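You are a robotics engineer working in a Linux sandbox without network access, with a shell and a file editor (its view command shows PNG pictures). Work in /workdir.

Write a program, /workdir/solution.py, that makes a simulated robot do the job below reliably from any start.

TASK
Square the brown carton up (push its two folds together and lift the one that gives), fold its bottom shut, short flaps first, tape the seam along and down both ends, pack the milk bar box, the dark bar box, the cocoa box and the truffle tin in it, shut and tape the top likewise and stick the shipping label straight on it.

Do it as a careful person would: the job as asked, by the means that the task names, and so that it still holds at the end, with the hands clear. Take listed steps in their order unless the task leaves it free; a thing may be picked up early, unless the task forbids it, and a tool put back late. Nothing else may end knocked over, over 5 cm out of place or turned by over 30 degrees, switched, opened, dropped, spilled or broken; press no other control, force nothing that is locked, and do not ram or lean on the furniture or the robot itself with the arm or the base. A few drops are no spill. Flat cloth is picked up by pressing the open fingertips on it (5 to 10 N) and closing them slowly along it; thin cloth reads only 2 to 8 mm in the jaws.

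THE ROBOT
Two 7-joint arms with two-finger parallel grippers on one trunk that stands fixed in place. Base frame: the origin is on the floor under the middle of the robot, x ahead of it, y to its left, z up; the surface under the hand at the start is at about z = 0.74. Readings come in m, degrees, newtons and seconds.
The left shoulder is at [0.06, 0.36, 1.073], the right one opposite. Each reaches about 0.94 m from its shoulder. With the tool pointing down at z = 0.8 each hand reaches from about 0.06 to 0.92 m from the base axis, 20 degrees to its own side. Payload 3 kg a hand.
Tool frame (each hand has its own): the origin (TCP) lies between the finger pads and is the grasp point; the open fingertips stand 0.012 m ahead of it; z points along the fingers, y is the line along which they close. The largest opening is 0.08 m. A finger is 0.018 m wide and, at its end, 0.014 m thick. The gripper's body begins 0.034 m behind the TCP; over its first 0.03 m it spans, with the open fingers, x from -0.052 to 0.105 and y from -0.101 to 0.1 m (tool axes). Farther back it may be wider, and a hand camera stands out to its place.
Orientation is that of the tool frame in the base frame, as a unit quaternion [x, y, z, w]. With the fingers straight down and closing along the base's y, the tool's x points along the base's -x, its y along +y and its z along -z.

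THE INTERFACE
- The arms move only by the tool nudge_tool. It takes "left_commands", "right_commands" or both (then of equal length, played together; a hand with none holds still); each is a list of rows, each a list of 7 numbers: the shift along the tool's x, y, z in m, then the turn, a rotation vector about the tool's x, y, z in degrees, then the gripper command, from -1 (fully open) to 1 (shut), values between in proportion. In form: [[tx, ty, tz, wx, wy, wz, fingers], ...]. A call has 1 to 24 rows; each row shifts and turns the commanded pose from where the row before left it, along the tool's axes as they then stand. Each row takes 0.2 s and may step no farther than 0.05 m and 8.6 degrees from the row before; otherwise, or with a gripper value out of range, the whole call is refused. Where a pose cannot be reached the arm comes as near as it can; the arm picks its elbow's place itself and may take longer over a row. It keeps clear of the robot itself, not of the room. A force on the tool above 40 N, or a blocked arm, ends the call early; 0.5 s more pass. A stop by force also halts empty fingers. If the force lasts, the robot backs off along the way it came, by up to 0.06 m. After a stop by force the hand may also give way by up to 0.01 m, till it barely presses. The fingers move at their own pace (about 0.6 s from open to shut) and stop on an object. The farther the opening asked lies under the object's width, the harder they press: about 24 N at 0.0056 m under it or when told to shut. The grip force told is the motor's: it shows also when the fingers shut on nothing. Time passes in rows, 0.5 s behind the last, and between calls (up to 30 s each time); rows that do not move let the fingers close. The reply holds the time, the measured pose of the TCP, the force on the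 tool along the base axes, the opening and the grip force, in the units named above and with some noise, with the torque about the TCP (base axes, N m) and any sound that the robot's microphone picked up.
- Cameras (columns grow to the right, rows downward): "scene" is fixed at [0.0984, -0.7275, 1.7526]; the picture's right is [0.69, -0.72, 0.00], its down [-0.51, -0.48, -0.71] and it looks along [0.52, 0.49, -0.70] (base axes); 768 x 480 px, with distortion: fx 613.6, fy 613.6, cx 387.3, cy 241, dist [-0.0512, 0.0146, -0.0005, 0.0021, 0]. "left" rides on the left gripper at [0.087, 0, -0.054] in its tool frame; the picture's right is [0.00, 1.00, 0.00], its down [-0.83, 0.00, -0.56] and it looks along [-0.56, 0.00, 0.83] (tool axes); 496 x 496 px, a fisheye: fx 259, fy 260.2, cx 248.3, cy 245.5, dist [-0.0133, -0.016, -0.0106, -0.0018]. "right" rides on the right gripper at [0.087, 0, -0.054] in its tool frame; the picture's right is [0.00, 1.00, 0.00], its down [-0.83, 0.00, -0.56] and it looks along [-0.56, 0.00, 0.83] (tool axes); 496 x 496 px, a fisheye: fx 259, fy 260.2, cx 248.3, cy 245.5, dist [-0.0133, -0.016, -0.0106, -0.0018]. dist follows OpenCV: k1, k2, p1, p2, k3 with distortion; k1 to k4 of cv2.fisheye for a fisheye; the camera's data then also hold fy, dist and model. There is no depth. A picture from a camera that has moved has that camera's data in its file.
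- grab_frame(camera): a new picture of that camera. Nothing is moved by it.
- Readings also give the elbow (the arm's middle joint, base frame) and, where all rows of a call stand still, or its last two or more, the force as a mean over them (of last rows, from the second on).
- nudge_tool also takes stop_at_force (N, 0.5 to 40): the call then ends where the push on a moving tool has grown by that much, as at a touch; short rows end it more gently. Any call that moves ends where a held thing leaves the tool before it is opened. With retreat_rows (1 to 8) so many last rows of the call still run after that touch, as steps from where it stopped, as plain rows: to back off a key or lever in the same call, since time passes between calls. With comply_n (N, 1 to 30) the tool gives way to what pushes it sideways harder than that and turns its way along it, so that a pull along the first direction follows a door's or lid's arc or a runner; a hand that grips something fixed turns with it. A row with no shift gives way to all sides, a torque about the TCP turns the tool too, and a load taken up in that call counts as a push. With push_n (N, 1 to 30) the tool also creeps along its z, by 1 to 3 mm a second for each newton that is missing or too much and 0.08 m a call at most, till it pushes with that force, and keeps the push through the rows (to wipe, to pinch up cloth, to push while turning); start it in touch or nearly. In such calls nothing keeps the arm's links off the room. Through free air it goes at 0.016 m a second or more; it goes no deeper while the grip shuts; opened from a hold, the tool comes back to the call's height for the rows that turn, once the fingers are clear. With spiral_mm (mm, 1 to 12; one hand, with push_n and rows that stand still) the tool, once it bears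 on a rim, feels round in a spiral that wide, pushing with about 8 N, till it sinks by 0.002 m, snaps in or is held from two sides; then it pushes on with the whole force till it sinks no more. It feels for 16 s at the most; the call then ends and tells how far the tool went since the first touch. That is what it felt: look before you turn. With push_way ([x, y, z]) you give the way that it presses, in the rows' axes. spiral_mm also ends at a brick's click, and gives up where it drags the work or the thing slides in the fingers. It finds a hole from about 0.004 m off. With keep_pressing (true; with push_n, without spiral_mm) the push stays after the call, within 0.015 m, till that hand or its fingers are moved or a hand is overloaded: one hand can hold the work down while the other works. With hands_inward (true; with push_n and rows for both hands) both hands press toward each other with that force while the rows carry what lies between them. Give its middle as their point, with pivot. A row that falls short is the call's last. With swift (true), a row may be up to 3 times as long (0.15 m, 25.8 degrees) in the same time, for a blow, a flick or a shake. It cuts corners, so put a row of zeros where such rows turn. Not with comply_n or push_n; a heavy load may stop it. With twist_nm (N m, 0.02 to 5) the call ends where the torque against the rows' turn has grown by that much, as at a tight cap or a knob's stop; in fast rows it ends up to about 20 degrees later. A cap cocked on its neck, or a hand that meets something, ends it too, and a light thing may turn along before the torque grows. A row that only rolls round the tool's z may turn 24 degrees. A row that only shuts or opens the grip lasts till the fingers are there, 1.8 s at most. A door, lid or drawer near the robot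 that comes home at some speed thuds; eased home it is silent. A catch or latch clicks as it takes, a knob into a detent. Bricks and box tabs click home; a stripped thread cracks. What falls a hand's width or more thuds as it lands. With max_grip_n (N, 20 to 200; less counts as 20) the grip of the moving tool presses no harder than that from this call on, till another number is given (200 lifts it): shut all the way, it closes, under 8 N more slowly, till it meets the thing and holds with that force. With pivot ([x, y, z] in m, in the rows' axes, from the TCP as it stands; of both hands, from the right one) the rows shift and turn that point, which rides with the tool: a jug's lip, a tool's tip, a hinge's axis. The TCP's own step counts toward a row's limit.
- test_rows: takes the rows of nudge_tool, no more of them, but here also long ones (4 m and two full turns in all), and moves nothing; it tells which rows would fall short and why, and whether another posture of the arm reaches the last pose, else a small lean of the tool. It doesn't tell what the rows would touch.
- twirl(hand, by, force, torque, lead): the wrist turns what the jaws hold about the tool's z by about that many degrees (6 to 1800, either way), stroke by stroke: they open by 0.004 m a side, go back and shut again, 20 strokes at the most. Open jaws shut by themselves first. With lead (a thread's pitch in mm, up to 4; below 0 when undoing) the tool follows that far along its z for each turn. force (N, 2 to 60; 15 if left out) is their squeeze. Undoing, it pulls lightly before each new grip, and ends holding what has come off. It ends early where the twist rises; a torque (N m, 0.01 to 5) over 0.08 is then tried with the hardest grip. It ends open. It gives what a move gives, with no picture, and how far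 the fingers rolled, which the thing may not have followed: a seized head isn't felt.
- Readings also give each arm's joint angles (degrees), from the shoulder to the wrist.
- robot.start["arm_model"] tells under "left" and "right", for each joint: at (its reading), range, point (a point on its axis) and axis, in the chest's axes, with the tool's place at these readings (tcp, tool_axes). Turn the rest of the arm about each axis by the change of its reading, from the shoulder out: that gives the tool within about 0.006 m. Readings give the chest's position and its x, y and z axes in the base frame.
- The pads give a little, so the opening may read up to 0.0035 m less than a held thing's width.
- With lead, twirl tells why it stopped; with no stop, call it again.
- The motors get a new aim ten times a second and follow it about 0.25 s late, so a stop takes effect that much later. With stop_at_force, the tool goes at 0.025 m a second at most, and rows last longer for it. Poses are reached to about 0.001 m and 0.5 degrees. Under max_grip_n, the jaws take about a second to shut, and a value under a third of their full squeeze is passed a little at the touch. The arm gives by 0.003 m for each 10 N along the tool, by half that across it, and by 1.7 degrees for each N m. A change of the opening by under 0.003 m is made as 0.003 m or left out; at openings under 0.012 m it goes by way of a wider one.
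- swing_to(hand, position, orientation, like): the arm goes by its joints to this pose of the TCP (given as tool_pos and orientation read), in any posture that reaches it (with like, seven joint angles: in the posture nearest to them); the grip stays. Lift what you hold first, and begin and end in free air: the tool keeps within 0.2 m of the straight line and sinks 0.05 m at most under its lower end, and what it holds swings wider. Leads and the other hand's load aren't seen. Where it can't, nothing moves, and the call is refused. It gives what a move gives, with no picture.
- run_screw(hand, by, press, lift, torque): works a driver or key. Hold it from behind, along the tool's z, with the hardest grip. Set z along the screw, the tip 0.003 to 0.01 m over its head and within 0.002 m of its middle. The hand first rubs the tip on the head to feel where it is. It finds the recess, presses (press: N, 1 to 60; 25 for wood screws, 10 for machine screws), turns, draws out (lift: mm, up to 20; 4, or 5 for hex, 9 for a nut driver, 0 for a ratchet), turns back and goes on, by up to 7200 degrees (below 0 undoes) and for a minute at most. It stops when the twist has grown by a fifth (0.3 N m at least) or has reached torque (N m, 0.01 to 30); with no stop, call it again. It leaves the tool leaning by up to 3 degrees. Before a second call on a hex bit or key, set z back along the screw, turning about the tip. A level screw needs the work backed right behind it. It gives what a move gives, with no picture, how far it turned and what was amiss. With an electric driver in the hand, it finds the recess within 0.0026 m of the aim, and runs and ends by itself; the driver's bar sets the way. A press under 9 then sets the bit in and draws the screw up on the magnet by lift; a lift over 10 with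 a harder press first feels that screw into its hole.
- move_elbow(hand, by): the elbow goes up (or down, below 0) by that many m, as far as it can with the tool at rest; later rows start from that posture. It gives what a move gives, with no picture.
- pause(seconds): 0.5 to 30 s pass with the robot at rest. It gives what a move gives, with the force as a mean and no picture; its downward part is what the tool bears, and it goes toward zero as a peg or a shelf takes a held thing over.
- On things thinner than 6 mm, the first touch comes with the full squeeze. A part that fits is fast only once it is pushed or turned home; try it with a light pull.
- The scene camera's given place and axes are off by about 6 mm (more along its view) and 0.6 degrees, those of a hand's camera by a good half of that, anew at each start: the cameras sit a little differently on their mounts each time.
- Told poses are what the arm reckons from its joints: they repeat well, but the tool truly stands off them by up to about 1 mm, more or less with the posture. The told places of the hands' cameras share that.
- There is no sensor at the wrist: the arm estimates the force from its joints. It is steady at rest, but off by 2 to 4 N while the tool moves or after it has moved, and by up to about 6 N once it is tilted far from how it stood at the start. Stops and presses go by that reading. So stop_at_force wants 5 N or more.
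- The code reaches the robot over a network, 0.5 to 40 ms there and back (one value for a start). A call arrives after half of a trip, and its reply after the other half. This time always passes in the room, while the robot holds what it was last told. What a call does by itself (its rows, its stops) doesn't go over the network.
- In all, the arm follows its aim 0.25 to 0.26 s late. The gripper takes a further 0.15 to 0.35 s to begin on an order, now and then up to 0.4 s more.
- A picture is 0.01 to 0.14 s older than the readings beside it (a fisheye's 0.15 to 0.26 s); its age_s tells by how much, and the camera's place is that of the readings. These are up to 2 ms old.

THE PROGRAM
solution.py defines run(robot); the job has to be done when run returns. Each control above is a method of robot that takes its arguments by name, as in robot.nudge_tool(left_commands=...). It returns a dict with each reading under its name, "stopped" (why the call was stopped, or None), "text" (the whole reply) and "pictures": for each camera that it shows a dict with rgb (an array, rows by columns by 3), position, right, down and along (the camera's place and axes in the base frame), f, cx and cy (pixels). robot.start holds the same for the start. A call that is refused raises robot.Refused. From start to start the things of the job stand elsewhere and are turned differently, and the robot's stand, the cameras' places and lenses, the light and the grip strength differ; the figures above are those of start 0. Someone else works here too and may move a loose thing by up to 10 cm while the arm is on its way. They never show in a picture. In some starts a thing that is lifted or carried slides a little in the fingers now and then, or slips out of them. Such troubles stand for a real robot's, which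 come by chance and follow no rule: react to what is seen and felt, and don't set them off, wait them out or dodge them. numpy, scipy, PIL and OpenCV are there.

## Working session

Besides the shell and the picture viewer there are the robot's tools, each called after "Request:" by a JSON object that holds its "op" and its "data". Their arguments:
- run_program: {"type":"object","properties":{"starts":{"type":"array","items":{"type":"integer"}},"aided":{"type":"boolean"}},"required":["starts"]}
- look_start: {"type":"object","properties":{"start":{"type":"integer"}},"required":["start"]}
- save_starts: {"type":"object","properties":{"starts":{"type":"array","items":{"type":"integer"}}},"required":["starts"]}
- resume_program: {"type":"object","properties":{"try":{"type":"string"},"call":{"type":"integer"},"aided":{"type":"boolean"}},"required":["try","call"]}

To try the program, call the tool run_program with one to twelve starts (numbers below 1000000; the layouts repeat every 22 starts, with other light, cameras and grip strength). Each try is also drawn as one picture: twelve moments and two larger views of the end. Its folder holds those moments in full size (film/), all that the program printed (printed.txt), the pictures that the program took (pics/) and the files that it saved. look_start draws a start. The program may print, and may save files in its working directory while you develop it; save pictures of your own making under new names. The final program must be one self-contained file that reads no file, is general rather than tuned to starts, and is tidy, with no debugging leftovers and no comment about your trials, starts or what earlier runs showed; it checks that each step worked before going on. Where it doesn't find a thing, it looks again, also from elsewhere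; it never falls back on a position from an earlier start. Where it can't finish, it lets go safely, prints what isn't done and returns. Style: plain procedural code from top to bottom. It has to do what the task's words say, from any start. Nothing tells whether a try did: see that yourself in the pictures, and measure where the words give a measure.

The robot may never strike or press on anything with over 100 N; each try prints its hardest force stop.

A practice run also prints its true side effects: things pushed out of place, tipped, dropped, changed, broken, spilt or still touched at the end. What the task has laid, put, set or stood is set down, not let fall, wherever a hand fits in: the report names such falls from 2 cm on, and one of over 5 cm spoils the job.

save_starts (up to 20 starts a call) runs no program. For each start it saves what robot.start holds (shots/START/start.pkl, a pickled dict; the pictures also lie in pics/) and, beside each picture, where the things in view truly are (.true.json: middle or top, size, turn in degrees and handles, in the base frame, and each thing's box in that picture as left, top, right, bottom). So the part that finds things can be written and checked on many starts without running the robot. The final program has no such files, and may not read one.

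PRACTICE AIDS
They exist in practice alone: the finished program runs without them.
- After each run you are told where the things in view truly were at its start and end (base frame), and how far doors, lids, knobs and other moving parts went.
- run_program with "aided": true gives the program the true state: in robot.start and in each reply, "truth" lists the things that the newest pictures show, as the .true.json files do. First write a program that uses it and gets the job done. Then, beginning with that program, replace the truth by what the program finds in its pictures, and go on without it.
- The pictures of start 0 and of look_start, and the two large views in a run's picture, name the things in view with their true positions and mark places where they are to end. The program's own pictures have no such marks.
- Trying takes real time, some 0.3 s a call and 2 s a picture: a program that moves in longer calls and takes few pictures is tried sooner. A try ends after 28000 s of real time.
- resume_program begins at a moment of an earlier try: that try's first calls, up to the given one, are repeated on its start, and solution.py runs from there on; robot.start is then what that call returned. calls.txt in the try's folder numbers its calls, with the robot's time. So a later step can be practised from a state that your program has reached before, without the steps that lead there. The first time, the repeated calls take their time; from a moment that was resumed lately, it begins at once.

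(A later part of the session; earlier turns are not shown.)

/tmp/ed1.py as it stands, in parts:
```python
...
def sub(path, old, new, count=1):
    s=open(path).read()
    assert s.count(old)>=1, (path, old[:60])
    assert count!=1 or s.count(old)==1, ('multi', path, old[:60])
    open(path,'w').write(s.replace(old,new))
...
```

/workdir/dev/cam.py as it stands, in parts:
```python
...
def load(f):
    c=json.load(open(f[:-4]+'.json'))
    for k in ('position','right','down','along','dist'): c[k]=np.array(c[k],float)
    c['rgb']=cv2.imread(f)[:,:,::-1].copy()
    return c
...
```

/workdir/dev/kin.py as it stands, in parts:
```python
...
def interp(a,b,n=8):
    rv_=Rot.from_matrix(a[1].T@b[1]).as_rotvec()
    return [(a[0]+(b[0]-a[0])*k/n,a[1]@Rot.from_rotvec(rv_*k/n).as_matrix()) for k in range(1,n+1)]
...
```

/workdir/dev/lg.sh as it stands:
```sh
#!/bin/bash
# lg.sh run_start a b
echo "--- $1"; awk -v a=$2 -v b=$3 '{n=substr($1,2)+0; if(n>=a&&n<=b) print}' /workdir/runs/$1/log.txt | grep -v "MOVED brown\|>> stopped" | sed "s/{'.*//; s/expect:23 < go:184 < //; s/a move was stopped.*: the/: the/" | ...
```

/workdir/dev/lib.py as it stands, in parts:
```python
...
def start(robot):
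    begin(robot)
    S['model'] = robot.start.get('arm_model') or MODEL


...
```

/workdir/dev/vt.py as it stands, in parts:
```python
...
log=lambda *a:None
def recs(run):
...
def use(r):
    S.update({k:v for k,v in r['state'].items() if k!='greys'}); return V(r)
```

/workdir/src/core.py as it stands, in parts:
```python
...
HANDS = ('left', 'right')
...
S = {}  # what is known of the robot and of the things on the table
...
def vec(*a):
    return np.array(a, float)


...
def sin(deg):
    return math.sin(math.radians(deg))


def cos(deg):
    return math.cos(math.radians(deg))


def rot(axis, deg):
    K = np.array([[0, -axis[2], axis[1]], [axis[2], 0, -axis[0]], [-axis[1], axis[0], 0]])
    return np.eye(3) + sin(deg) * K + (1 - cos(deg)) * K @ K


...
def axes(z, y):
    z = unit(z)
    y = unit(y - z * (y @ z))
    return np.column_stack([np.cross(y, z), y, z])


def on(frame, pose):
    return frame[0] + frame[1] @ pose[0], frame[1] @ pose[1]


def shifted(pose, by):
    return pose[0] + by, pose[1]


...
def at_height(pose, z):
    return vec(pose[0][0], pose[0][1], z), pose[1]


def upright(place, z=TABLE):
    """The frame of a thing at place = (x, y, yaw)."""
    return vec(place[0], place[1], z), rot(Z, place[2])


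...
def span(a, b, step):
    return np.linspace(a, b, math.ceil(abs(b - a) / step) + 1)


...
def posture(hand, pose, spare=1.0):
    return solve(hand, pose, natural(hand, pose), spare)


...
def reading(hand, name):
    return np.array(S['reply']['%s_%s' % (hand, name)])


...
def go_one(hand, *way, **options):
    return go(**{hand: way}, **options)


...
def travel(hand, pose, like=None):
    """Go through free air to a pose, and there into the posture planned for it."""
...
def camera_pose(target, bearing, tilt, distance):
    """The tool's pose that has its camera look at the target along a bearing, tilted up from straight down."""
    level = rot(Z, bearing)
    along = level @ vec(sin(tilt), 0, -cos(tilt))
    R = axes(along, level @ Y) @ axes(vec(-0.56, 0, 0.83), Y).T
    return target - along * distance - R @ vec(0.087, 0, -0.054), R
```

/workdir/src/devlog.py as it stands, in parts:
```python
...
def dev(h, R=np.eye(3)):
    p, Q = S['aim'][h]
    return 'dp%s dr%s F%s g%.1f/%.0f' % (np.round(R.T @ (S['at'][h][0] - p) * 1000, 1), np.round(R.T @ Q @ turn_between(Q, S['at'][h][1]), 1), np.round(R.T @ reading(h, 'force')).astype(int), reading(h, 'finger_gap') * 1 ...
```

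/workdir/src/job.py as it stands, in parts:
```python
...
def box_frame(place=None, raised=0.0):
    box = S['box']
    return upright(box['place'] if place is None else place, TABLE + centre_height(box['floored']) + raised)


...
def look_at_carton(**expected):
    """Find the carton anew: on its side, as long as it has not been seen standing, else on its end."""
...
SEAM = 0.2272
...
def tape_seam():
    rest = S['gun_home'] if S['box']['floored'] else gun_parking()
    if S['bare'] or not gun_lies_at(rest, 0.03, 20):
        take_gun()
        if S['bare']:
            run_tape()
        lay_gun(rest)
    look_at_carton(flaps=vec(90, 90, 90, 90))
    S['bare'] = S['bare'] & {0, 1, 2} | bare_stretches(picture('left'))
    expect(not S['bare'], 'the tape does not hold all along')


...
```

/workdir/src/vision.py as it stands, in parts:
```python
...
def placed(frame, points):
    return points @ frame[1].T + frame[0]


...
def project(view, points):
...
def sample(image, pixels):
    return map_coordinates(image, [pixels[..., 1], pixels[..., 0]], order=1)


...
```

```bash
cd /workdir; cat src/devlog.py src/devrun.py src/devvision.py src/mk.py; cat dev/vt.py; cat /tmp/t34.py; cat /tmp/ed1.py
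```

```text
np.set_printoptions(precision=3, suppress=True, linewidth=170)


class Truth(dict):
    def __missing__(self, key):
        return dict(centre=[0, 0, 0], yaw=0, tilt=0, foot_top_z=0, now=0)


TRUTH = Truth()


def log_reply(r):
    for t in r.get('truth', []) or []:
        old = TRUTH.get(t['name'])
        if old and t['name'] in GOODS + ('red tape gun', 'brown carton', 'label feeder') and not S['loads'] and np.linalg.norm(vec(*t['centre']) - old['centre']) > 0.012 and abs(t['centre'][2] - old['centre'][2]) < 0.003:
            log('MOVED', t['name'], old['centre'], old.get('yaw'), t['centre'], t.get('yaw'))
        TRUTH[t['name']] = dict(t, t=S['reply']['time_s'])
    S['calls'] = S.get('calls', 0) + 1
    for l in r['text'].split('\n'):
        if 'out of reach' in l or l.startswith('stopped') or ('heard' in l and 'rip' not in l):
            if 'as was asked' not in l: log('>>', l[:170])
    for h in HANDS:
        if h + '_joint angles' in r and 'model' in S:
            q = np.array(r[h + '_joint angles']); rg = S['model'][h]['range']
            m = np.minimum(q - rg[:, 0], rg[:, 1] - q)
            key = (h, int(np.argmin(m)), S.get('phase'))
            if m.min() < 6 and key not in S.setdefault('warned', set()):
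                S['warned'].add(key); log('LIMIT', h, np.round(q).astype(int).tolist())


def log(*a):
    with open('log.txt', 'a') as fh:
        print('#%d' % (S['calls'] - 1), *a, file=fh)


def tflaps():
    t = S['reply']['time_s']
    sh = lambda n: ''.join('K' if w == 'back' else w[0].upper() for w in n.split()[2:4])
    return ' '.join('%s=%.0f' % (sh(n), v['now']) for n, v in sorted(TRUTH.items()) if 'now' in v and t - v['t'] < 3 and 'KW' != sh(n) != 'RW')


def dev(h, R=np.eye(3)):
    p, Q = S['aim'][h]
    return 'dp%s dr%s F%s g%.1f/%.0f' % (np.round(R.T @ (S['at'][h][0] - p) * 1000, 1), np.round(R.T @ Q @ turn_between(Q, S['at'][h][1]), 1), np.round(R.T @ reading(h, 'force')).astype(int), reading(h, 'finger_gap') * 1e3, reading(h, 'finger_force'))


def dev_step(i, job):
    import pickle
    if RESUME and i == 0:
        S['first'], state = pickle.loads(RESUME)
        first = S['first']; S.update(state['S']); S['gun'] = S['gun'] and (S['gun'][0], {1: 0, -1: 180}.get(S['gun'][1], S['gun'][1])); TRUTH.update(state['T']); S['first'] = first
    if i < S.get('first', 0) or i > LAST:
        return False
    S['phase'] = i
    keep = {k: v for k, v in S.items() if k not in ('robot', 'reply', 'at', 'model', 'warned')}
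    pickle.dump((i, {'S': keep, 'T': dict(TRUTH)}), open('state%02d.pkl' % i, 'wb'))
    log('=== step', i, job[i][0] if i < len(job) else 'end', 't=%.0f' % S['reply']['time_s'])
    return i < LAST


def dev_trouble():
    import traceback
    log('TROUBLE', ' < '.join('%s:%d' % (f.name, f.lineno) for f in traceback.extract_tb(__import__('sys').exc_info()[2])[::-1]), __import__('sys').exc_info()[1])
    log(dev('left'), reading('left', 'joint angles').astype(int), dev('right'), reading('right', 'joint angles').astype(int))
    if TRUTH:
        call('grab_frame', camera='scene')
        log(tflaps(), {n[:5]: (t['centre'], t.get('yaw'), t.get('tilt')) for n, t in TRUTH.items() if n in GOODS + ('red tape gun', 'brown carton')})


def gun_off():
    if TRUTH:
        picture('right')
        t = TRUTH['red tape gun']; p, R = on(S['at']['right'], (-GUN_GRASP[1].T @ GUN_GRASP[0], GUN_GRASP[1].T))
        log('gun off', (R.T @ (t['centre'] - p) * 1e3).round(1), (R.T @ (t['handles'][0] - p) * 1e3 + (94, 16, 0)).round(1), 'g%.1f' % (reading('right', 'finger_gap') * 1e3))


def held_off(name):
    if TRUTH:
        g = grasp_on(name, *PACKING[name][:3]); p, R = on(S['at']['left'], (g[1].T @ (S['halves'][name][2] * Z - g[0]), g[1].T))
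        log('held off', (R.T @ (TRUTH[name]['centre'] - p) * 1e3).round(1), 'tilt %.0f true %.0f' % (math.degrees(math.acos(R[2, 2])), TRUTH[name]['tilt']))


def hang_off():
    if TRUTH:
        call('grab_frame', camera='scene'); t = TRUTH['red tape gun']
        d = unit(vec(*t['centre']) - t['handles'][0])
        log('hang', S['at']['right'][0], 'dir', d, 'tilt', t['tilt'], 'yaw', t['yaw'], 'handle-tcp %.1f' % (1e3 * np.linalg.norm(t['handles'][0] - S['at']['right'][0])), 'age %.0f' % (S['reply']['time_s'] - t['t']), dev('right'))


def keep_shot(hand, shot):
    import pickle
    meta = {k: v for k, v in shot.items() if k != 'rgb'}
    with open('rec.pkl', 'ab') as fh:
        pickle.dump(dict(meta, rgb=shot['rgb'], hand=hand, tool=S['at'][hand], jaws=float(reading(hand, 'finger_gap')), truth=dict(TRUTH), t=S['reply']['time_s'],
                         call=S['calls'] - 1, phase=S.get('phase'), state={k: v for k, v in S.items() if k in ('box', 'goods', 'gun', 'label', 'lying', 'edges', 'mounts', 'at')}), fh)


def true_place(f, a):
    T = TRUTH
    if f == 'find_lying' and TRUTH['brown carton left wall']['now'] < 20:
        l, k = vec(*T['brown carton left wall']['centre']), vec(*T['brown carton back wall']['centre'])
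        d = unit((l - k)[:2])
        return vec(*(k[:2] + d * 0.1499), math.degrees(math.atan2(-d[0], d[1])))
    if f == 'find_box':
        t, k = T['brown carton'], T['brown carton back wall']
        return vec(*((vec(*t['centre']) + vec(*k['centre'])) / 2)[:2], t['yaw'])
    t = T[{'find_lying': 'brown carton', 'find_gun': 'red tape gun', 'find_label': 'shipping label'}.get(f) or a[1]]
    return vec(*t['centre'][:2], t['yaw'] + 90 * (f in ('find_lying', 'find_label')))


def checked(f):
    def g(*a):
        r = f(*a)
        n = f.__name__
        name = a[1][:5] if n == 'find_good' else n[5:]
        if r is None:
            log(name, 'NOT SEEN q%.2f' % S['support'])
            return r
        x = r['place'] if n == 'find_box' else r[0] if n in ('find_lying', 'find_gun') else r[:3]
        more = ' a%.0f %s' % (r['a'], r['flaps'].round().astype(int)) if n == 'find_box' else ' a%.0f' % r[1] if n == 'find_lying' else ' lie %d' % r[1] if n == 'find_gun' else ''
        try:
            e = (x - true_place(n, a)) * vec(1e3, 1e3, 1) if TRUTH else np.zeros(3)
            e[2] = 0 if 'truf' in name else (e[2] + 90) % 180 - 90
            if n == 'find_box':
                w = ['right top', 'left top', 'back top', 'front top'] if r['floored'] else ['left bottom', 'right bottom', 'back bottom', 'front bottom']
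                more += ' true a%.0f %s' % (180 - TRUTH['brown carton back wall']['now'], [round(TRUTH.get('brown carton %s flap' % k, {}).get('now', 999)) for k in w])
        except (KeyError, ValueError):
            e = np.zeros(3)
        if n != 'find_good' or np.abs(e).max() > 3.5 or S['support'] < 0.65:
            log('%s (%.3f %.3f %.0f) e(%.1f %.1f %.1f) q%.2f%s' % (name, *x, *e, S['support'], more))
        return r
    return g


find_lying, find_box, find_good, find_gun, find_label = map(checked, (find_lying, find_box, find_good, find_gun, find_label))
"""mk.py truth|vision [last] [run step] [extra.py] : build solution.py"""
import sys,glob,pickle
a=sys.argv[1:]
extra=[x for x in a if x.endswith('.py')]; a=[x for x in a if not x.endswith('.py')]
last=int(a[1]) if len(a)>1 else 99
res=b''
if len(a)>3:
    f=glob.glob('/workdir/runs/%s*/**/state%02d.pkl'%(a[2],int(a[3])),recursive=True)[0]; res=open(f,'rb').read()
    print('resume',f.split('/')[3],'call',pickle.loads(res)[1]['S']['calls']-1)
m=pickle.load(open('/workdir/shots/11/start.pkl','rb'))['arm_model']
src=lambda n:open('/workdir/src/'+n).read()
s=src('core.py')+src('devlog.py')+src('vision.py')+src('job.py')+src('devvision.py')+src('devrun.py')+''.join(src(x) for x in extra)+'\nLAST = %d\nRESUME = %r\nMODEL = %r\n'%(last,res,m)
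open('/workdir/solution.py','w').write(s)
compile(s,'s','exec')
"""vision test harness"""
import sys,pickle,glob,time,numpy as np,cv2
sys.path.insert(0,'/workdir/dev')
import mont
src=lambda n:open('/workdir/src/'+n).read()
G=globals(); exec(compile(src('core.py')+src('vision.py')+src('job.py'),'v','exec'),G)
from scipy.ndimage import map_coordinates
np.set_printoptions(precision=3,suppress=True,linewidth=170)
log=lambda *a:None
def recs(run):
    out=[]
    with open(glob.glob('/workdir/runs/%s*/rec.pkl'%run)[0],'rb') as f:
        while True:
            try: out.append(pickle.load(f))
            except EOFError: break
    S['greys']={}
    for r in out:
        if r['hand'] not in S['greys']: use(r)
    return out
def reset(): S['mounts']={h:(np.zeros(3),np.eye(3)) for h in HANDS}
reset(); S['halves']={n:half_size(n) for n in GOODS}
def V(v): return make_view(v['hand'],v,v['tool'],v['jaws'])
def show(view,solids,tint,k=3,size=None,reach=3):
    px=project(view,np.vstack(solids)); c=((px.min(0)+px.max(0))/2); r=(size or (px.max(0)-px.min(0)).max()/2+14)
    k=400/(2*r); M=np.array([[k,0,200-k*c[0]],[0,k,200-k*c[1]]])
    im=np.clip(view['rgb']*120,0,255).astype(np.uint8)[:,:,::-1].copy()
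    im[view['free']==0]//=2
    im=cv2.warpAffine(im,M,(400,400),flags=cv2.INTER_CUBIC)
    mix,n,t,tot=match_edges(view,tint,solids,reach); at=project(view,mix@np.vstack(solids))
    for s in solids:
        l=s[rim(view,s)]; l=(l[:,None]+(np.roll(l,-1,0)-l)[:,None]*np.linspace(0,0.8,5)[:,None]).reshape(-1,3)
        cv2.polylines(im,[np.round((project(view,l)@M[:,:2].T+M[:,2])*16).astype(np.int32)],True,(255,255,0),1,cv2.LINE_AA,4)
    for p in t@M[:,:2].T+M[:,2]: cv2.circle(im,tuple(np.round(p*16).astype(int).tolist()),20,(255,0,255),-1,cv2.LINE_AA,4)
    return im
def out(ims,cols=3): mont.mont(ims,'/workdir/pics/m.png',cols)

def tfl(T,floored):
    n=['right top','left top','back top','front top'] if floored else ['left bottom','right bottom','back bottom','front bottom']
    return np.array([T.get('brown carton %s flap'%x,{}).get('now',np.nan) for x in n])

def use(r):
    S.update({k:v for k,v in r['state'].items() if k!='greys'}); return V(r)
exec(open('/workdir/dev/vt.py').read())
run,a,b=sys.argv[1],int(sys.argv[2]),int(sys.argv[3]); k=int(sys.argv[4]) if len(sys.argv)>4 else 400
ims=[]
for r in recs(run):
    if a<=r['call']<=b:
        im=r['rgb'][:,:,::-1].copy(); cv2.putText(im,'%s %d'%(r['hand'],r['call']),(5,20),0,0.7,(0,255,0),2); ims.append(cv2.resize(im,(k,k)))
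out(ims[:12],1200//k)
import re
def sub(path, old, new, count=1):
    s=open(path).read()
    assert s.count(old)>=1, (path, old[:60])
    assert count!=1 or s.count(old)==1, ('multi', path, old[:60])
    open(path,'w').write(s.replace(old,new))
def between(path, start, end, new):
    s=open(path).read()
    i=s.index(start); j=s.index(end,i) if end else len(s)
    open(path,'w').write(s[:i]+new+s[j:])
C,V,J=('/workdir/src/%s.py'%n for n in ('core','vision','job'))
```

```bash
cd /workdir; dev/lg.sh 087_start48 190 390 260; grep -n "box (" runs/087_start48/log.txt | cut -c1-140 | tail -22
```

```text
--- 087_start48
#190 gun (0.809 -0.630 1) e(-1.4 -0.9 0.5) q0.95 lie 0
#194 gun hover [ 3.3 -0.7 -0.5] q0.99
#196 gun grip dp[ 1.  -0.2  0.4] dr[ 0.2 -0.3  0. ] F[-1 -1 -1] g22.1/31
#199 TROUBLE go_one:194 < run_tape:1347 < tape_seam:1401 < attempt:1883 : the held thing left the tool; the commanded pose is now the measured one
#199 dp[ 0.4 -0.3 -0.5] dr[ 0.1  0.2 -0.1] F[ 1  0 -1] g80.0/0 [ 13  18  23  82  -4  75 -33] dp[0. 0. 0.] dr[0. 0. 0.] F[ 1  2 -2] g0.0/24 [-48  29  32  96  63  73  49]
#200 KB=52 KT=2 FB=47 FT=1 LB=89 LT=-0 LW=88 RB=89 
#211 box (0.683 -0.200 -17) e(0.3 0.4 0.3) q0.81 a88 [82 64 53 52] true a88 [89, 89, 52, 47]
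#215 gun NOT SEEN q0.62
#217 swing right [ 0.828 -0.3    1.047] [ -36   39   50   92  -55   34 -142] [   6   27   -2   96   -4   22 -171]
#220 gun (0.865 -0.525 151) e(2.2 -3.0 -0.6) q0.78 lie 180
#220 poke [ 0.833 -0.511  0.797] 0 180
#223 MOVED red tape gun [0.863, -0.522, 0.767] 152.0 [0.867, -0.537, 0.769] 152.0
#224 TROUBLE go_one:194 < pull_gun:1186 < take_gun:1276 < tape_seam:1399 < attempt:1883 : the force on the tool passed its limit at 40 N (the readings are from after the stop); the commanded pose is now the measured one
#224 dp[ 0.5 -0.3 -0.1] dr[-0.2 -0.  -0.2] F[ 0 -1 -1] g80.0/0 [ 13  18  23  82  -4  75 -33] dp[0. 0. 0.] dr[0. 0. 0.] F[ 1  0 -1] g3.4/0 [ -11   67    0   49    1   63 -192]
#225 KB=52 FB=47 LB=89 LW=88 RB=89 RT=1 
#236 box (0.683 -0.200 -17) e(0.2 0.4 0.5) q0.82 a88 [82 58 53 52] true a88 [89, 89, 52, 47]
#240 gun (0.869 -0.538 151) e(1.5 0.5 -1.2) q0.67 lie 180
#240 poke [ 0.838 -0.524  0.797] 0 180
#244 MOVED red tape gun [0.869, -0.539, 0.767] 152.0 [0.87, -0.553, 0.769] 152.0
#245 TROUBLE go_one:194 < pull_gun:1186 < take_gun:1276 < tape_seam:1399 < attempt:1883 : the force on the tool passed its limit at 40 N (the readings are from after the stop); the commanded pose is now the measured one
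#245 dp[ 0.  -0.1  0. ] dr[ 0.  -0.  -0.1] F[-2 -1 -1] g80.0/0 [ 13  18  23  82  -4  75 -33] dp[0. 0. 0.] dr[0. 0. 0.] F[ 0  2 -2] g3.5/0 [ -17   71   10   42  -10   66 -189]
#246 KB=52 FB=47 FT=1 LB=89 LW=88 RB=89 RT=1 
#257 box (0.683 -0.200 -17) e(0.2 0.2 0.4) q0.84 a88 [82 81 53 52] true a88 [89, 89, 52, 47]
#261 gun NOT SEEN q0.62
#264 gun NOT SEEN q0.62
#268 gun (0.875 -0.558 152) e(3.5 -2.7 -0.5) q0.76 lie 180
#268 poke [ 0.842 -0.544  0.797] 0 180
#271 MOVED red tape gun [0.872, -0.555, 0.767] 152.0 [0.711, -0.577, 0.769] 152.0
#272 pulled dp[3.  0.6 5.6] dr[-0.2 -0.3 -0.1] F[3 0 8] g3.0/0
#277 gun (0.713 -0.578 152) e(2.0 -0.3 -1.3) q0.77 lie 180
#281 gun hover [-2.1 -3.4  0.9] q1.00
#283 gun grip dp[0.2 1.7 0.3] dr[ 0.2 -0.   0. ] F[ 2 -1 -1] g22.1/31
#286 hang [ 0.856 -0.647  1.066] dir [ 0.431  0.189 -0.882] tilt 64 yaw 1.0 handle-tcp 46.8 age 0 dp[0. 0. 0.] dr[0. 0. 0.] F[ 1  0 -6] g21.9/31
#287 LIMIT right [-60, 60, 44, 92, -43, -32, -187]
#287 TROUBLE go_one:194 < right_gun:1255 < take_gun:1275 < tape_seam:1399 < attempt:1883 : the held thing left the tool; the commanded pose is now the measured one
#287 dp[-0.3  0.   0. ] dr[0. 0. 0.] F[-1 -1 -1] g80.0/0 [ 13  18  23  83  -3  74 -33] dp[0. 0. 0.] dr[0. 0. 0.] F[-1  2 -4] g0.0/24 [ -60   60   43   91  -43  -31 -186]
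#288 KB=52 KT=2 FB=47 LB=89 LT=-0 LW=88 RB=89 
#298 box (0.683 -0.200 -17) e(0.0 0.1 0.3) q0.88 a88 [82 80 53 52] true a88 [89, 89, 52, 47]
#302 gun (0.753 -0.645 6) e(2.2 -1.5 -0.8) q0.80 lie -90
#302 tip -20 0 0 1
#306 gun hover [1.6 1.2 1. ] q0.88
#308 gun grip dp[-0.6  0.3  1.3] dr[ 0.1  0.2 -0.1] F[0 0 0] g54.1/31
#316 gun (0.686 -0.718 -13) e(0.9 0.3 0.4) q0.98 lie 0
#320 gun hover [-0.8 -2.6 -0.8] q0.93
#322 gun grip dp[-1.2 -0.7 -0.3] dr[-0.  -0.1  0.2] F[ 1  0 -2] g21.9/31
#326 swing right [ 0.737 -0.427  1.092] [-63  37  53  97  51  65  54] [-23  26   2  95  74  82  46]
#331 sits [ 0.8 -2.9 -1. ] q0.83
#335 hold dp[-0.5 -1.7  6.8] dr[-0.2 -0.3 -0.2] F[-1 -2  9] g30.6/2
#337 gun off [1.1 1.  0.2] [ 1.5 -0.5  0.7] g21.9
#350 side hold dp[ 0.  -1.1 11.9] dr[-0.2 -0.1 -0.3] F[-5  2 19] g60.3/0
#359 LIMIT right [-5, -14, 27, 170, 143, 74, -65]
#365 gun off [0.9 1.4 0.3] [ 1.5 -0.5  0.7] g21.9
#370 >> heard: snap
#370 cut 46.0 heard: snap 6 9 9 2 2 2 2 2 2 2 2 2 2 2 2 2 2 2
#384 gun (0.812 -0.629 0) e(-1.5 -1.1 1.0) q0.97 lie 0
#387 swing left [ 0.616 -0.015  1.166] [ -9  25  55  82 -18  77 -25] [ 32  17   1  82   3  75 -37]
105:#446 box (0.641 -0.168 -38) e(0.5 0.2 0.2) q0.96 a92 [-45 -44 -29 -40] true a87 [-45, -44, -29, -39]
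110:#476 box (0.640 -0.169 -38) e(-0.2 -0.2 0.1) q0.97 a93 [-45 -44 -29 -40] true a87 [-44, -44, -29, -39]
115:#506 box (0.639 -0.173 -36) e(0.1 0.2 -0.3) q0.96 a93 [-45 -44 -30 -40] true a87 [-45, -44, -30, -39]
120:#537 box (0.639 -0.173 -36) e(0.5 0.3 -0.2) q0.97 a93 [-45 -44 -29 -40] true a87 [-45, -44, -30, -39]
125:#567 box (0.639 -0.173 -36) e(0.6 0.3 -0.2) q0.97 a93 [-45 -44 -29 -40] true a87 [-45, -44, -30, -39]
127:#581 box (0.639 -0.173 -37) e(-0.1 0.0 -0.1) q0.88 a93 [ 70  49 -30 -40] true a87 [65, 68, -30, -39]
134:#597 box (0.685 -0.200 -18) e(-0.2 0.1 0.1) q0.92 a93 [ 73  50 -31 -40] true a87 [65, 68, -30, -39]
136:#616 box (0.685 -0.198 -18) e(-0.6 0.7 -0.1) q0.93 a93 [87 82 53 53] true a87 [89, 89, 52, 46]
151:#703 box (0.687 -0.198 -18) e(-0.3 0.5 -0.3) q0.94 a93 [89 84 90 88] true a88 [90, 90, 90, 90]
155:#715 box (0.687 -0.199 -18) e(-0.1 0.3 -0.2) q0.95 a93 [87 83 84 87] true a88 [90, 90, 90, 90]
174:#808 box (0.687 -0.204 -17) e(0.1 0.2 0.0) q0.94 a93 [88 87 90 88] true a88 [90, 90, 90, 90]
178:#820 box (0.687 -0.204 -17) e(0.2 0.4 0.0) q0.93 a93 [89 87 92 88] true a88 [90, 90, 90, 90]
196:#910 box (0.688 -0.204 -17) e(-0.4 0.5 0.0) q0.94 a93 [88 87 90 88] true a88 [90, 90, 90, 90]
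200:#922 box (0.688 -0.204 -17) e(-0.4 0.4 0.1) q0.94 a93 [88 86 90 88] true a88 [90, 90, 90, 90]
217:#1013 box (0.691 -0.199 -19) e(0.2 1.0 -0.4) q0.94 a93 [87 86 87 87] true a88 [90, 90, 90, 90]
221:#1025 box (0.692 -0.200 -19) e(0.6 0.7 -0.4) q0.95 a93 [89 86 84 87] true a88 [90, 90, 90, 90]
240:#1119 box (0.696 -0.194 -22) e(0.3 0.2 -0.2) q0.96 a93 [87 86 86 88] true a88 [90, 90, 90, 90]
244:#1131 box (0.696 -0.194 -22) e(0.4 0.2 -0.2) q0.95 a93 [88 83 86 87] true a88 [90, 90, 90, 90]
263:#1223 box (0.699 -0.189 -24) e(-0.4 0.8 -0.4) q0.92 a93 [89 87 93 89] true a88 [90, 90, 90, 90]
267:#1235 box (0.698 -0.189 -24) e(-0.6 0.9 -0.3) q0.93 a93 [88 86 93 88] true a88 [90, 90, 90, 90]
285:#1332 box (0.706 -0.183 -28) e(0.3 0.3 -0.5) q0.94 a93 [88 86 91 88] true a88 [90, 90, 90, 90]
289:#1344 box (0.706 -0.183 -28) e(0.3 0.5 -0.5) q0.95 a93 [88 84 89 88] true a88 [90, 90, 90, 90]
```

```bash
cd /workdir; python3 /tmp/t34.py 087_start48 200 270 300
```

```text
(no output)
```

View /workdir/pics/m.png

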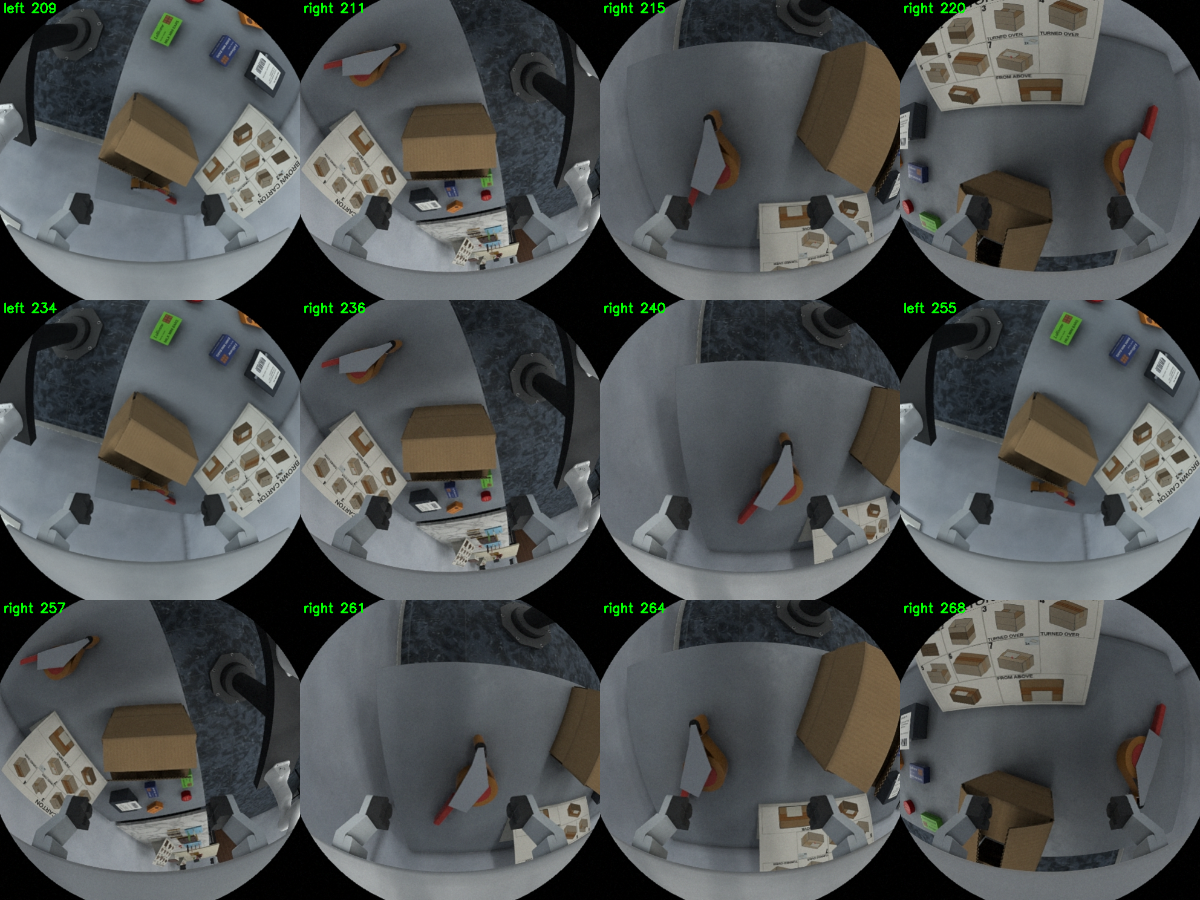

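```bash
cd /workdir; ls runs/087_start48; sed -n 221,226p runs/087_start48/calls.txt | cut -c1-700; grep -i -m5 "hardest\|force stop" -r runs/087_start48/*.txt | cut -c1-200; python3 - <<'E'
import pickle
m=pickle.load(open('/workdir/shots/11/start.pkl','rb'))['arm_model']
print(m['right']['range'])
E
```

```text
calls.txt
film
film.png
log.txt
pics
printed.txt
rec.pkl
solution.py
state00.pkl
state01.pkl
state02.pkl
state03.pkl
state04.pkl
state05.pkl
state06.pkl
state07.pkl
state08.pkl
state09.pkl
state10.pkl
state11.pkl
state12.pkl
state13.pkl
state14.pkl
state15.pkl
state16.pkl
221 368.6 s nudge_tool
222 370.7 s nudge_tool
223 372.1 s nudge_tool
224 373.3 s nudge_tool
225 373.4 s grab_frame
226 374.7 s nudge_tool
[[-164.0, 164.0], [-99.0, 99.0], [-164.0, 164.0], [6.0, 174.0], [-164.0, 164.0], [-33.0, 179.0], [-209.0, 119.0]]
```

```bash
cd /workdir; cat > /tmp/t60.py <<'E'
exec(open('/workdir/dev/vt.py').read())
def depths(view):
    def depth(across):
        pixels = project(view, placed(box_frame(), spots[:, None] + across[:, None] * Y))
        red, blue = (sample(view['rgb'][..., i], pixels).mean(1) + 0.05 for i in (0, 2))
        return np.log(red / blue)
    spots = np.array([(SEAM * (5.5 - i) / 12, 0, 0.0528) for i in range(12)] + [(-0.114, 0, 0.042 - 0.018 * i) for i in range(3)])
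    return depth(span(-0.014, 0.014, 0.004)) - depth(span(0.036, 0.06, 0.004))
np.set_printoptions(precision=2)
ims=[]
for run in sys.argv[1:]:
    R=recs(run)
    for i,r in enumerate(R):
        if r['phase'] in (6,16) and r['hand']=='left' and i>=2 and R[i-1]['hand']=='right' and R[i-2]['hand']=='left' and np.linalg.norm(R[i-2]['tool'][0]-r['tool'][0])<0.002 and r['call']-R[i-1]['call']<3:
            v=use(r); d=depths(v)
            print(run,r['phase'],r['call'],d.min().round(2),d.argmin(),d[[0,5,11,12,13,14]])
E
python3 /tmp/t60.py 087_start45 087_start47 087_start48 087_start51 | head -30
```

```text
087_start45 6 332 0.33 0 [0.33 0.54 0.6  0.92 0.9  0.89]
087_start45 16 641 0.49 1 [0.7  0.56 0.63 0.88 0.85 0.73]
087_start47 6 306 0.6 12 [0.63 0.66 0.7  0.6  0.73 0.73]
087_start47 6 399 0.57 12 [0.63 0.64 0.67 0.57 0.68 0.65]
087_start47 16 717 0.14 14 [0.78 0.66 0.65 0.48 0.24 0.14]
087_start47 16 809 0.09 14 [0.77 0.63 0.65 0.44 0.19 0.09]
087_start47 16 900 0.13 14 [0.78 0.65 0.65 0.47 0.25 0.13]
087_start47 16 993 0.11 14 [0.76 0.66 0.66 0.42 0.2  0.11]
087_start47 16 1085 0.1 14 [0.77 0.66 0.66 0.4  0.19 0.1 ]
087_start47 16 1178 0.12 14 [0.76 0.65 0.67 0.47 0.22 0.12]
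087_start47 16 1269 0.17 14 [0.79 0.65 0.66 0.49 0.26 0.17]
087_start47 16 1361 0.18 14 [0.82 0.67 0.7  0.47 0.26 0.18]
087_start48 6 395 0.66 0 [0.66 0.68 0.7  0.67 0.73 0.68]
087_start48 16 705 0.12 14 [0.8  0.67 0.68 0.47 0.23 0.12]
087_start48 16 810 0.1 14 [0.82 0.66 0.66 0.43 0.18 0.1 ]
087_start48 16 912 0.13 14 [0.84 0.7  0.65 0.44 0.21 0.13]
087_start48 16 1015 0.13 14 [0.79 0.66 0.69 0.47 0.23 0.13]
087_start48 16 1121 0.2 14 [0.82 0.67 0.69 0.47 0.29 0.2 ]
087_start48 16 1225 0.23 14 [0.88 0.67 0.69 0.45 0.28 0.23]
087_start48 16 1334 0.27 14 [0.84 0.68 0.7  0.43 0.32 0.27]
087_start51 6 289 0.44 14 [0.65 0.65 0.68 0.65 0.68 0.44]
087_start51 16 598 0.12 14 [0.8  0.65 0.66 0.42 0.22 0.12]
087_start51 16 700 0.12 14 [0.81 0.67 0.67 0.42 0.23 0.12]
087_start51 16 801 0.11 14 [0.82 0.68 0.69 0.38 0.18 0.11]
087_start51 16 902 0.1 14 [0.79 0.66 0.67 0.36 0.18 0.1 ]
087_start51 16 1005 0.15 14 [0.83 0.69 0.7  0.39 0.24 0.15]
087_start51 16 1105 0.16 14 [0.83 0.67 0.69 0.39 0.25 0.16]
087_start51 16 1207 0.21 14 [0.84 0.66 0.67 0.4  0.29 0.21]
087_start51 16 1308 0.25 14 [0.83 0.67 0.69 0.41 0.31 0.25]
```

```bash
cd /workdir; cat src/x3.py; grep -n "cut \|TROUBLE" runs/087_start47/log.txt | head -4 | cut -c1-200; cat > /tmp/e60.py <<'E'
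exec(open('/tmp/ed1.py').read())
sub(J, """    look_at_carton(flaps=vec(90, 90, 90, 90))
    S['bare'] = S['bare'] & {0, 1, 2}""", """    look_at_carton(flaps=vec(90, 90, 90, 90))
    travel('left', camera_pose(box_frame()[0], S['box']['place'][2] - 27, 42, 0.45))
    S['bare'] = S['bare'] & {0, 1, 2}""")
E
python3 /tmp/e60.py
cat > src/x10.py <<'E'


def tape_seam():
    S['aim'].update(S['at']); S['jaws']['right'] = 0.004
    p = S['at']['right']
    log('start', p[0], reading('right', 'joint angles'), dev('right'))
    go_one('right', shifted(p, -0.033 * Z), touch=6)
    log('touch', S['at']['right'][0], reading('right', 'joint angles'), dev('right'))
    h = S['at']['right'][0][2]
    for d in (0.002, 0.004, 0.007):
        go_one('right', at_height(p, h - d), step=0.002)
        log('down', d, reading('right', 'joint angles'), dev('right'))
    try:
        for k in range(1, 11):
            go_one('right', shifted(at_height(p, h - 0.007), -0.005 * k * Y), step=0.005)
            log('side', k, reading('right', 'joint angles'), dev('right'))
    except Trouble as t:
        log('trouble', t, reading('right', 'joint angles'))
E
python3 src/mk.py vision 7 087_start48 6 x10.py
```

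```text
_dev_step = dev_step


def dev_step(i, job):
    r = _dev_step(i, job)
    if r and i == S.get('first'):
        S['aim'] = dict(S['at']); S['jaws'] = {h: round(float(reading(h, 'finger_gap')), 3) for h in HANDS}; S['loads'] = {}
        S['bare'] = set(range(18)); S.setdefault('gun_home', S['gun'][0])
    return r
15:#59 TROUBLE expect:23 < go:184 < go_one:194 < set_down:797 < move_good:1669 < <genexpr>:1701 < make_room:1701 < attempt:1883 a move was stopped: stopped in row 1 (left hand): the held thing left th
61:#281 cut 50.0 heard: snap 6 - 9 4 4 4 4 4 4 4 4 4 4 4 4 2 2 2
65:#306 TROUBLE expect:23 < tape_seam:1405 < attempt:1883 the tape does not hold all along
78:#375 cut 58.0  6 6 6 1 1 1 1 1 1S 1 1 1 1 1 1 2 2 2
resume 087_start48 call 186
```

Request:
{"op": "resume_program", "data": {"try": "087_start48", "call": 222, "aided": true}}

```text
start 48: the program ran to its end; ended at 380 s after 11 calls; force stops 1, the hardest at 40 N; side effects: pk gun is still touched; picture: runs/088_start48/film.png
truly, at the start (base frame, m): brown carton middle [0.692, -0.07, 0.742], turned -80.0 degrees; milk bar box middle [0.613, 0.117, 0.758], turned 86.0 degrees; brown carton inside top [0.648, -0.077, 0.818], turned -80.0 degrees; dark bar box middle [0.792, 0.14, 0.758], turned -97.0 degrees; cocoa box middle [0.827, 0.309, 0.758], turned -117.0 degrees; truffle tin middle [0.641, 0.265, 0.758], turned -91.0 degrees; shipping label middle [0.927, 0.165, 0.815], turned -89.0 degrees; brown carton front bottom flap middle [0.604, -0.085, 0.742], turned to 0.0 degrees (shut 90.0, open 0.0); brown carton left bottom flap middle [0.602, -0.05, 0.748], turned to 0.0 degrees (shut 90.0, open 0.0); brown carton back bottom flap middle [0.63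, -0.233, 0.751], turned to 0.0 degrees (shut 90.0, open 0.0); brown carton left wall middle [0.686, -0.035, 0.748], turned to 2.0 degrees (shut 90.0, open 0.0); brown carton back wall middle [0.718, -0.217, 0.751], turned to 178.0 degrees (shut 90.0, open 0.0); brown carton front top flap middle [0.779, -0.054, 0.742], turned to 0.0 degrees (shut 90.0, open 0.0); brown carton left top flap middle [0.769, -0.02, 0.748], turned to 0.0 degrees (shut 90.0, open 0.0); brown carton back top flap middle [0.805, -0.202, 0.751], turned to 0.0 degrees (shut 90.0, open 0.0)
truly, at the end (base frame, m): brown carton middle [0.658, -0.273, 0.866], turned -17.0 degrees; milk bar box middle [0.613, 0.117, 0.758], turned 86.0 degrees; brown carton inside top [0.68, -0.199, 0.911], turned -17.0 degrees; dark bar box middle [0.792, 0.14, 0.758], turned -97.0 degrees; cocoa box middle [0.836, 0.319, 0.758], turned -148.0 degrees; truffle tin middle [0.641, 0.265, 0.758], turned -91.0 degrees; shipping label middle [0.927, 0.165, 0.815], turned -89.0 degrees; red tape gun middle [0.866, -0.559, 0.769], turned 152.0 degrees; brown carton back bottom flap middle [0.7, -0.156, 0.941], turned to 52.2 degrees (shut 90.0, open 0.0); brown carton left bottom flap middle [0.612, -0.18, 0.914], turned to 88.6 degrees (shut 90.0, open 0.0); brown carton right top flap middle [0.79, -0.232, 0.782], turned to 0.9 degrees (shut 90.0, open 0.0); brown carton right wall middle [0.79, -0.232, 0.866], turned to 87.5 degrees (shut 90.0, open 0.0); brown carton front bottom flap middle [0.666, -0.246, 0.943], turned to 46.6 degrees (shut 90.0, open 0.0); brown carton front top flap middle [0.658, -0.272, 0.778], turned to 1.3 degrees (shut 90.0, open 0.0); brown carton back wall middle [0.708, -0.127,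 0.866], turned to 92.5 degrees (shut 90.0, open 0.0); brown carton left wall middle [0.576, -0.168, 0.866], turned to 87.5 degrees (shut 90.0, open 0.0)
truly, parts that move: brown carton front bottom flap turns from 90 (shut) to 0 (open) degrees: 0 at the start, -61.4 to 85.8 on the way, 46.6 at the end; brown carton left bottom flap turns from 90 (shut) to 0 (open) degrees: 0 at the start, 0 to 123.9 on the way, 88.6 at the end; brown carton back bottom flap turns from 90 (shut) to 0 (open) degrees: 0 at the start, -62.5 to 89.5 on the way, 52.2 at the end; brown carton left wall turns from 90 (shut) to 0 (open) degrees: 2 at the start, 2 to 133.6 on the way, 87.5 at the end; brown carton back wall turns from 90 (shut) to 0 (open) degrees: 178 at the start, 46.4 to 178 on the way, 92.5 at the end; brown carton front top flap turns from 90 (shut) to 0 (open) degrees: 0 at the start, -0.7 to 2.9 on the way, 1.3 at the end; brown carton left top flap turns from 90 (shut) to 0 (open) degrees: 0 at the start, -0.3 to 0 on the way, -0.3 at the end; brown carton back top flap turns from 90 (shut) to 0 (open) degrees: 0 at the start, -0.4 to 5.5 on the way, 2 at the end
The carton is packed, taped and labelled.
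```

```bash
cd /workdir; cat runs/088_start48/log.txt | cut -c1-200; dev/lg.sh 087_start47 255 400 220
```

```text
#186 === step 6 taping the bottom t=371
#186 start [ 0.832 -0.511  0.825] [ -10.3   64.6   -1.5   52.5    1.2   63.2 -191.6] dp[0. 0. 0.] dr[0. 0. 0.] F[ 3  0 -2] g3.4/0
#186 MOVED red tape gun [0.81, -0.629, 0.769] 0.0 [0.863, -0.522, 0.767] 152.0
#187 touch [ 0.832 -0.511  0.812] [ -10.4   66.1   -1.2   51.8    1.    62.5 -191.5] dp[0. 0. 0.] dr[0. 0. 0.] F[2 0 0] g3.4/0
#188 down 0.002 [ -10.4   66.3   -1.2   51.3    1.    62.8 -191.5] dp[0.4 0.  2. ] dr[ 0.1  0.  -0. ] F[0 0 3] g3.4/0
#189 down 0.004 [ -10.5   66.4   -1.1   51.2    1.1   62.8 -191.6] dp[0.7 0.4 3.5] dr[0.2 0.  0.1] F[-1  1  5] g3.5/0
#190 down 0.007 [ -10.5   66.6   -1.    51.1    1.1   62.7 -191.7] dp[0.9 0.6 5.9] dr[ 0.3 -0.1  0.1] F[-3  3  8] g3.7/1
#191 side 1 [ -10.9   66.9   -1.    50.4    1.1   63.  -192. ] dp[1.1 0.8 7.1] dr[ 0.3 -0.2  0.1] F[0 4 9] g3.8/2
#192 side 2 [ -11.3   67.3   -1.    49.9    1.    62.9 -192.2] dp[ 1.3 -0.5  5.6] dr[ 0.2 -0.5  0. ] F[1 2 6] g3.4/0
#193 side 3 [ -11.7   67.8   -0.9   48.7    1.1   63.7 -192.6] dp[1.8 0.8 6.6] dr[ 0.3 -0.3 -0. ] F[1 3 8] g3.7/1
#194 side 4 [ -12.    68.4   -0.8   47.6    1.1   64.2 -193.1] dp[2.  1.2 6.9] dr[ 0.5 -0.3  0.1] F[1 3 9] g3.8/1
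#195 side 5 [ -12.4   68.8   -1.    47.     0.9   64.2 -193.3] dp[ 1.6 -0.1  5.7] dr[ 0.1 -0.5  0. ] F[1 0 7] g3.4/0
#196 side 6 [ -12.8   69.4   -0.9   45.8    1.    64.9 -193.7] dp[1.7 0.5 6.8] dr[ 0.3 -0.5  0.1] F[1 3 8] g3.7/2
#197 >> stopped in row 1 (right hand): the force on the tool passed its limit at 40 N (the readings are from after the stop); the commanded pose is now the measured one
#197 trouble a move was stopped: stopped in row 1 (right hand): the force on the tool passed its limit at 40 N (the readings are from after the stop); the commanded pose is now the measured one [ -13.
#197 === step 7 turning the carton over t=380
--- 087_start47
#260 side hold dp[-0.3  0.7 10.3] dr[-0.4  0.1  0. ] F[-6  3 20] g60.3/0
#269 LIMIT right [-5, -15, 27, 171, 142, 74, -64]
#275 gun off [-0.5  1.4  0.8] [-0.4  0.1 -0.6] g22.0
#281 >> heard: snap
#281 cut 50.0 heard: snap 6 - 9 4 4 4 4 4 4 4 4 4 4 4 4 2 2 2
#295 gun (0.801 -0.588 -4) e(-1.5 -0.4 0.1) q0.94 lie 0
#298 swing left [ 0.614 -0.014  1.166] [ -9  26  54  82 -18  77 -25] [ 32  16   1  83   3  74 -37]
#304 box (0.683 -0.196 -17) e(0.6 -0.5 -0.1) q0.86 a87 [85 82 87 85] true a87 [90, 90, 90, 90]
#306 TROUBLE expect:23 < tape_seam:1405 < attempt:1883 the tape does not hold all along
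#306 dp[0.  0.3 0.2] dr[0.2 0.  0. ] F[-2  1  0] g80.1/0 [ 30  17   3  82   2  75 -37] dp[-0.4  0.2 -0.9] dr[ 0.1  0.1 -0.3] F[ 0 -1  0] g79.9/0 [  9  -2 -13 108   5  72 -75]
#307 KB=90 KT=2 FB=90 FT=0 LB=90 LT=-0 LW=87 RB=90 
#316 box (0.683 -0.196 -17) e(0.5 -0.5 -0.1) q0.86 a87 [85 82 87 86] true a87 [90, 90, 90, 90]
#320 gun (0.800 -0.588 -4) e(-1.5 -0.5 0.2) q0.92 lie 0
#324 gun hover [ 2.3 -0.6 -0.3] q0.92
#326 gun grip dp[ 1.5 -1.   1.1] dr[-0.1 -0.2  0.1] F[1 0 0] g22.0/33
#335 sits [-2.8 -1.  -1.2] q0.85
#339 hold dp[ 0.2 -0.2  6.6] dr[-0.3 -0.1 -0.2] F[ 0 -1 10] g29.9/0
#341 gun off [-1.8  1.8 -0.6] [-1.4  0.3 -0.3] g22.0
#352 side hold dp[ 0.8 -0.3 10.3] dr[-0.4  0.  -0. ] F[-5  1 19] g59.8/0
#354 >> heard: snap
#367 gun off [-2.2  1.5 -1.5] [-1.9  0.5 -0.3] g22.0
#375 cut 58.0  6 6 6 1 1 1 1 1 1S 1 1 1 1 1 1 2 2 2
#389 gun (0.800 -0.586 -4) e(-1.1 -0.2 0.2) q0.96 lie 0
#397 box (0.681 -0.207 -15) e(-0.0 0.3 -0.4) q0.83 a87 [85 83 87 87] true a87 [90, 90, 90, 90]
#399 === step 7 turning the carton over t=636
#400 swing left [ 0.719 -0.07   1.064] [ -15   64   62   71   30   58 -102] [   8   48   18   68   70   75 -113]
```

```bash
cd /workdir; dev/lg.sh 087_start47 225 259 200; cat /tmp/t55.py | head -20
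cat > /tmp/t61.py <<'E'
exec(open('/workdir/dev/vt.py').read())
st=pickle.load(open('/workdir/shots/11/start.pkl','rb'))
S['model']={h:{k:np.array(v) for k,v in st['arm_model'][h].items()} for h in HANDS}; S['chest']=vec(*st['chest position'])
for place in (vec(0.7,-0.63,0),vec(0.7,-0.62,-25),vec(0.69,-0.6,-35)):
  for way in (1,-1):
    for pitch in (0,25,-25):
        def tipping(slope):
            nose = vec(0.1535, -0.016, np.interp(slope, [20, 50], [0.003, -0.003]))
            lean = np.interp(slope, [5, 45], [0, 55 - pitch])
            return on(upright(place), (nose + rot(Y, slope) @ vec(-0.2915, 0, 0.028), axes(vec(sin(lean), 0, -cos(lean)), way * Y)))
        print(place,way,pitch,[None if q is None else q[[2,3,5,6]].astype(int).tolist() for q in [posture('right',p,0) for p in [shifted(tipping(85),0.035*Z),tipping(45),tipping(25),tipping(0)]]])
E
python3 /tmp/t61.py
```

```text
--- 087_start47
#228 swing right [ 0.736 -0.427  1.092] [-45  28  29  96  65  74  49] [-23  25   2  95  74  82  46]
#234 sits [-2.2  0.2 -0.6] q0.85
#238 hold dp[-0.  -0.6  6.9] dr[-0.3 -0.1  0.2] F[-2 -1 12] g30.6/1
#240 gun off [-2.3  1.2  0.3] [-2.1 -0.2  0.1] g22.0
exec(open('/workdir/dev/vt.py').read())
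m=pickle.load(open('/workdir/shots/11/start.pkl','rb'))['arm_model']
S['model']={h:{k:np.array(v) for k,v in m[h].items()} for h in HANDS}; S['chest']=vec(0,0,1.073)
S.update(lying=None,box=dict(place=SHUT_PLACE,floored=False),goods={},label=vec(.9,.1,0),ceiling=.26)
class Done(Exception): pass
res=[]
def log(*a):
    res.append(a); raise Done
for lie in (-90,90,270):
  for y in (-0.45,-0.65):
    for x in (0.65,0.78,0.9):
        o=[]
        for yaw in range(0,360,45):
            S['gun']=vec(x,y,yaw),lie
            try: tip_gun(); o.append('-')
            except Done: o.append('%d/%d/%d'%res[-1][1:4]); continue
            try: push_gun()
            except Done: o[-1]='push'
            except Trouble: pass
        print(lie,x,y,' '.join('%9s'%s for s in o))
[ 0.7  -0.63  0.  ] 1 0 [[26, 82, 8, -52], [75, 120, -18, -103], [23, 128, 8, -60], [0, 119, 26, -29]]
[ 0.7  -0.63  0.  ] 1 25 [[5, 63, 44, -27], [15, 117, 17, -50], [6, 123, 22, -39], [0, 119, 26, -29]]
[ 0.7  -0.63  0.  ] 1 -25 [[75, 87, -18, -79], [79, 128, -30, -88], [57, 129, -8, -87], [0, 119, 26, -29]]
[ 0.7  -0.63  0.  ] -1 0 [[39, 83, 6, -209], [55, 126, -16, -208], [39, 129, 5, -208], [0, 119, 26, -208]]
[ 0.7  -0.63  0.  ] -1 25 [[5, 63, 44, -207], [40, 118, 14, -208], [23, 123, 22, -209], [0, 119, 26, -208]]
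[ 0.7  -0.63  0.  ] -1 -25 [[58, 84, -18, -209], None, [46, 133, -9, -208], [0, 119, 26, -208]]
[  0.7   -0.62 -25.  ] 1 0 [[-2, 85, 0, 3], [-9, 131, -30, 5], [-3, 136, -2, 4], [0, 124, 23, 1]]
[  0.7   -0.62 -25.  ] 1 25 [[0, 65, 40, 1], [-1, 123, 8, 3], [0, 129, 17, 2], [0, 124, 23, 1]]
[  0.7   -0.62 -25.  ] 1 -25 [None, None, [-7, 140, -22, 5], [0, 124, 23, 1]]
[  0.7   -0.62 -25.  ] -1 0 [[-2, 85, 0, -176], [-9, 131, -30, -174], [-3, 136, -2, -175], [0, 124, 23, -178]]
[  0.7   -0.62 -25.  ] -1 25 [[0, 65, 40, -178], [-1, 123, 8, -176], [0, 129, 17, -177], [0, 124, 23, -178]]
[  0.7   -0.62 -25.  ] -1 -25 [None, None, [-7, 140, -22, -174], [0, 124, 23, -178]]
[  0.69  -0.6  -35.  ] 1 0 [[-20, 91, 0, 32], [-58, 134, -28, 44], [-24, 137, -1, 40], [0, 128, 21, 16]]
[  0.69  -0.6  -35.  ] 1 25 [[-3, 74, 38, 15], [-12, 126, 9, 32], [-4, 132, 17, 23], [0, 128, 21, 16]]
[  0.69  -0.6  -35.  ] 1 -25 [[-51, 93, -31, 38], None, [-49, 142, -20, 43], [0, 128, 21, 16]]
[  0.69  -0.6  -35.  ] -1 0 [[-20, 91, 0, -147], [-58, 134, -28, -135], [-24, 137, -1, -139], [0, 128, 21, -163]]
[  0.69  -0.6  -35.  ] -1 25 [[-3, 74, 38, -164], [-12, 126, 9, -147], [-4, 132, 17, -156], [0, 128, 21, -163]]
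[  0.69  -0.6  -35.  ] -1 -25 [[-51, 93, -31, -141], None, [-49, 142, -20, -136], [0, 128, 21, -163]]
```

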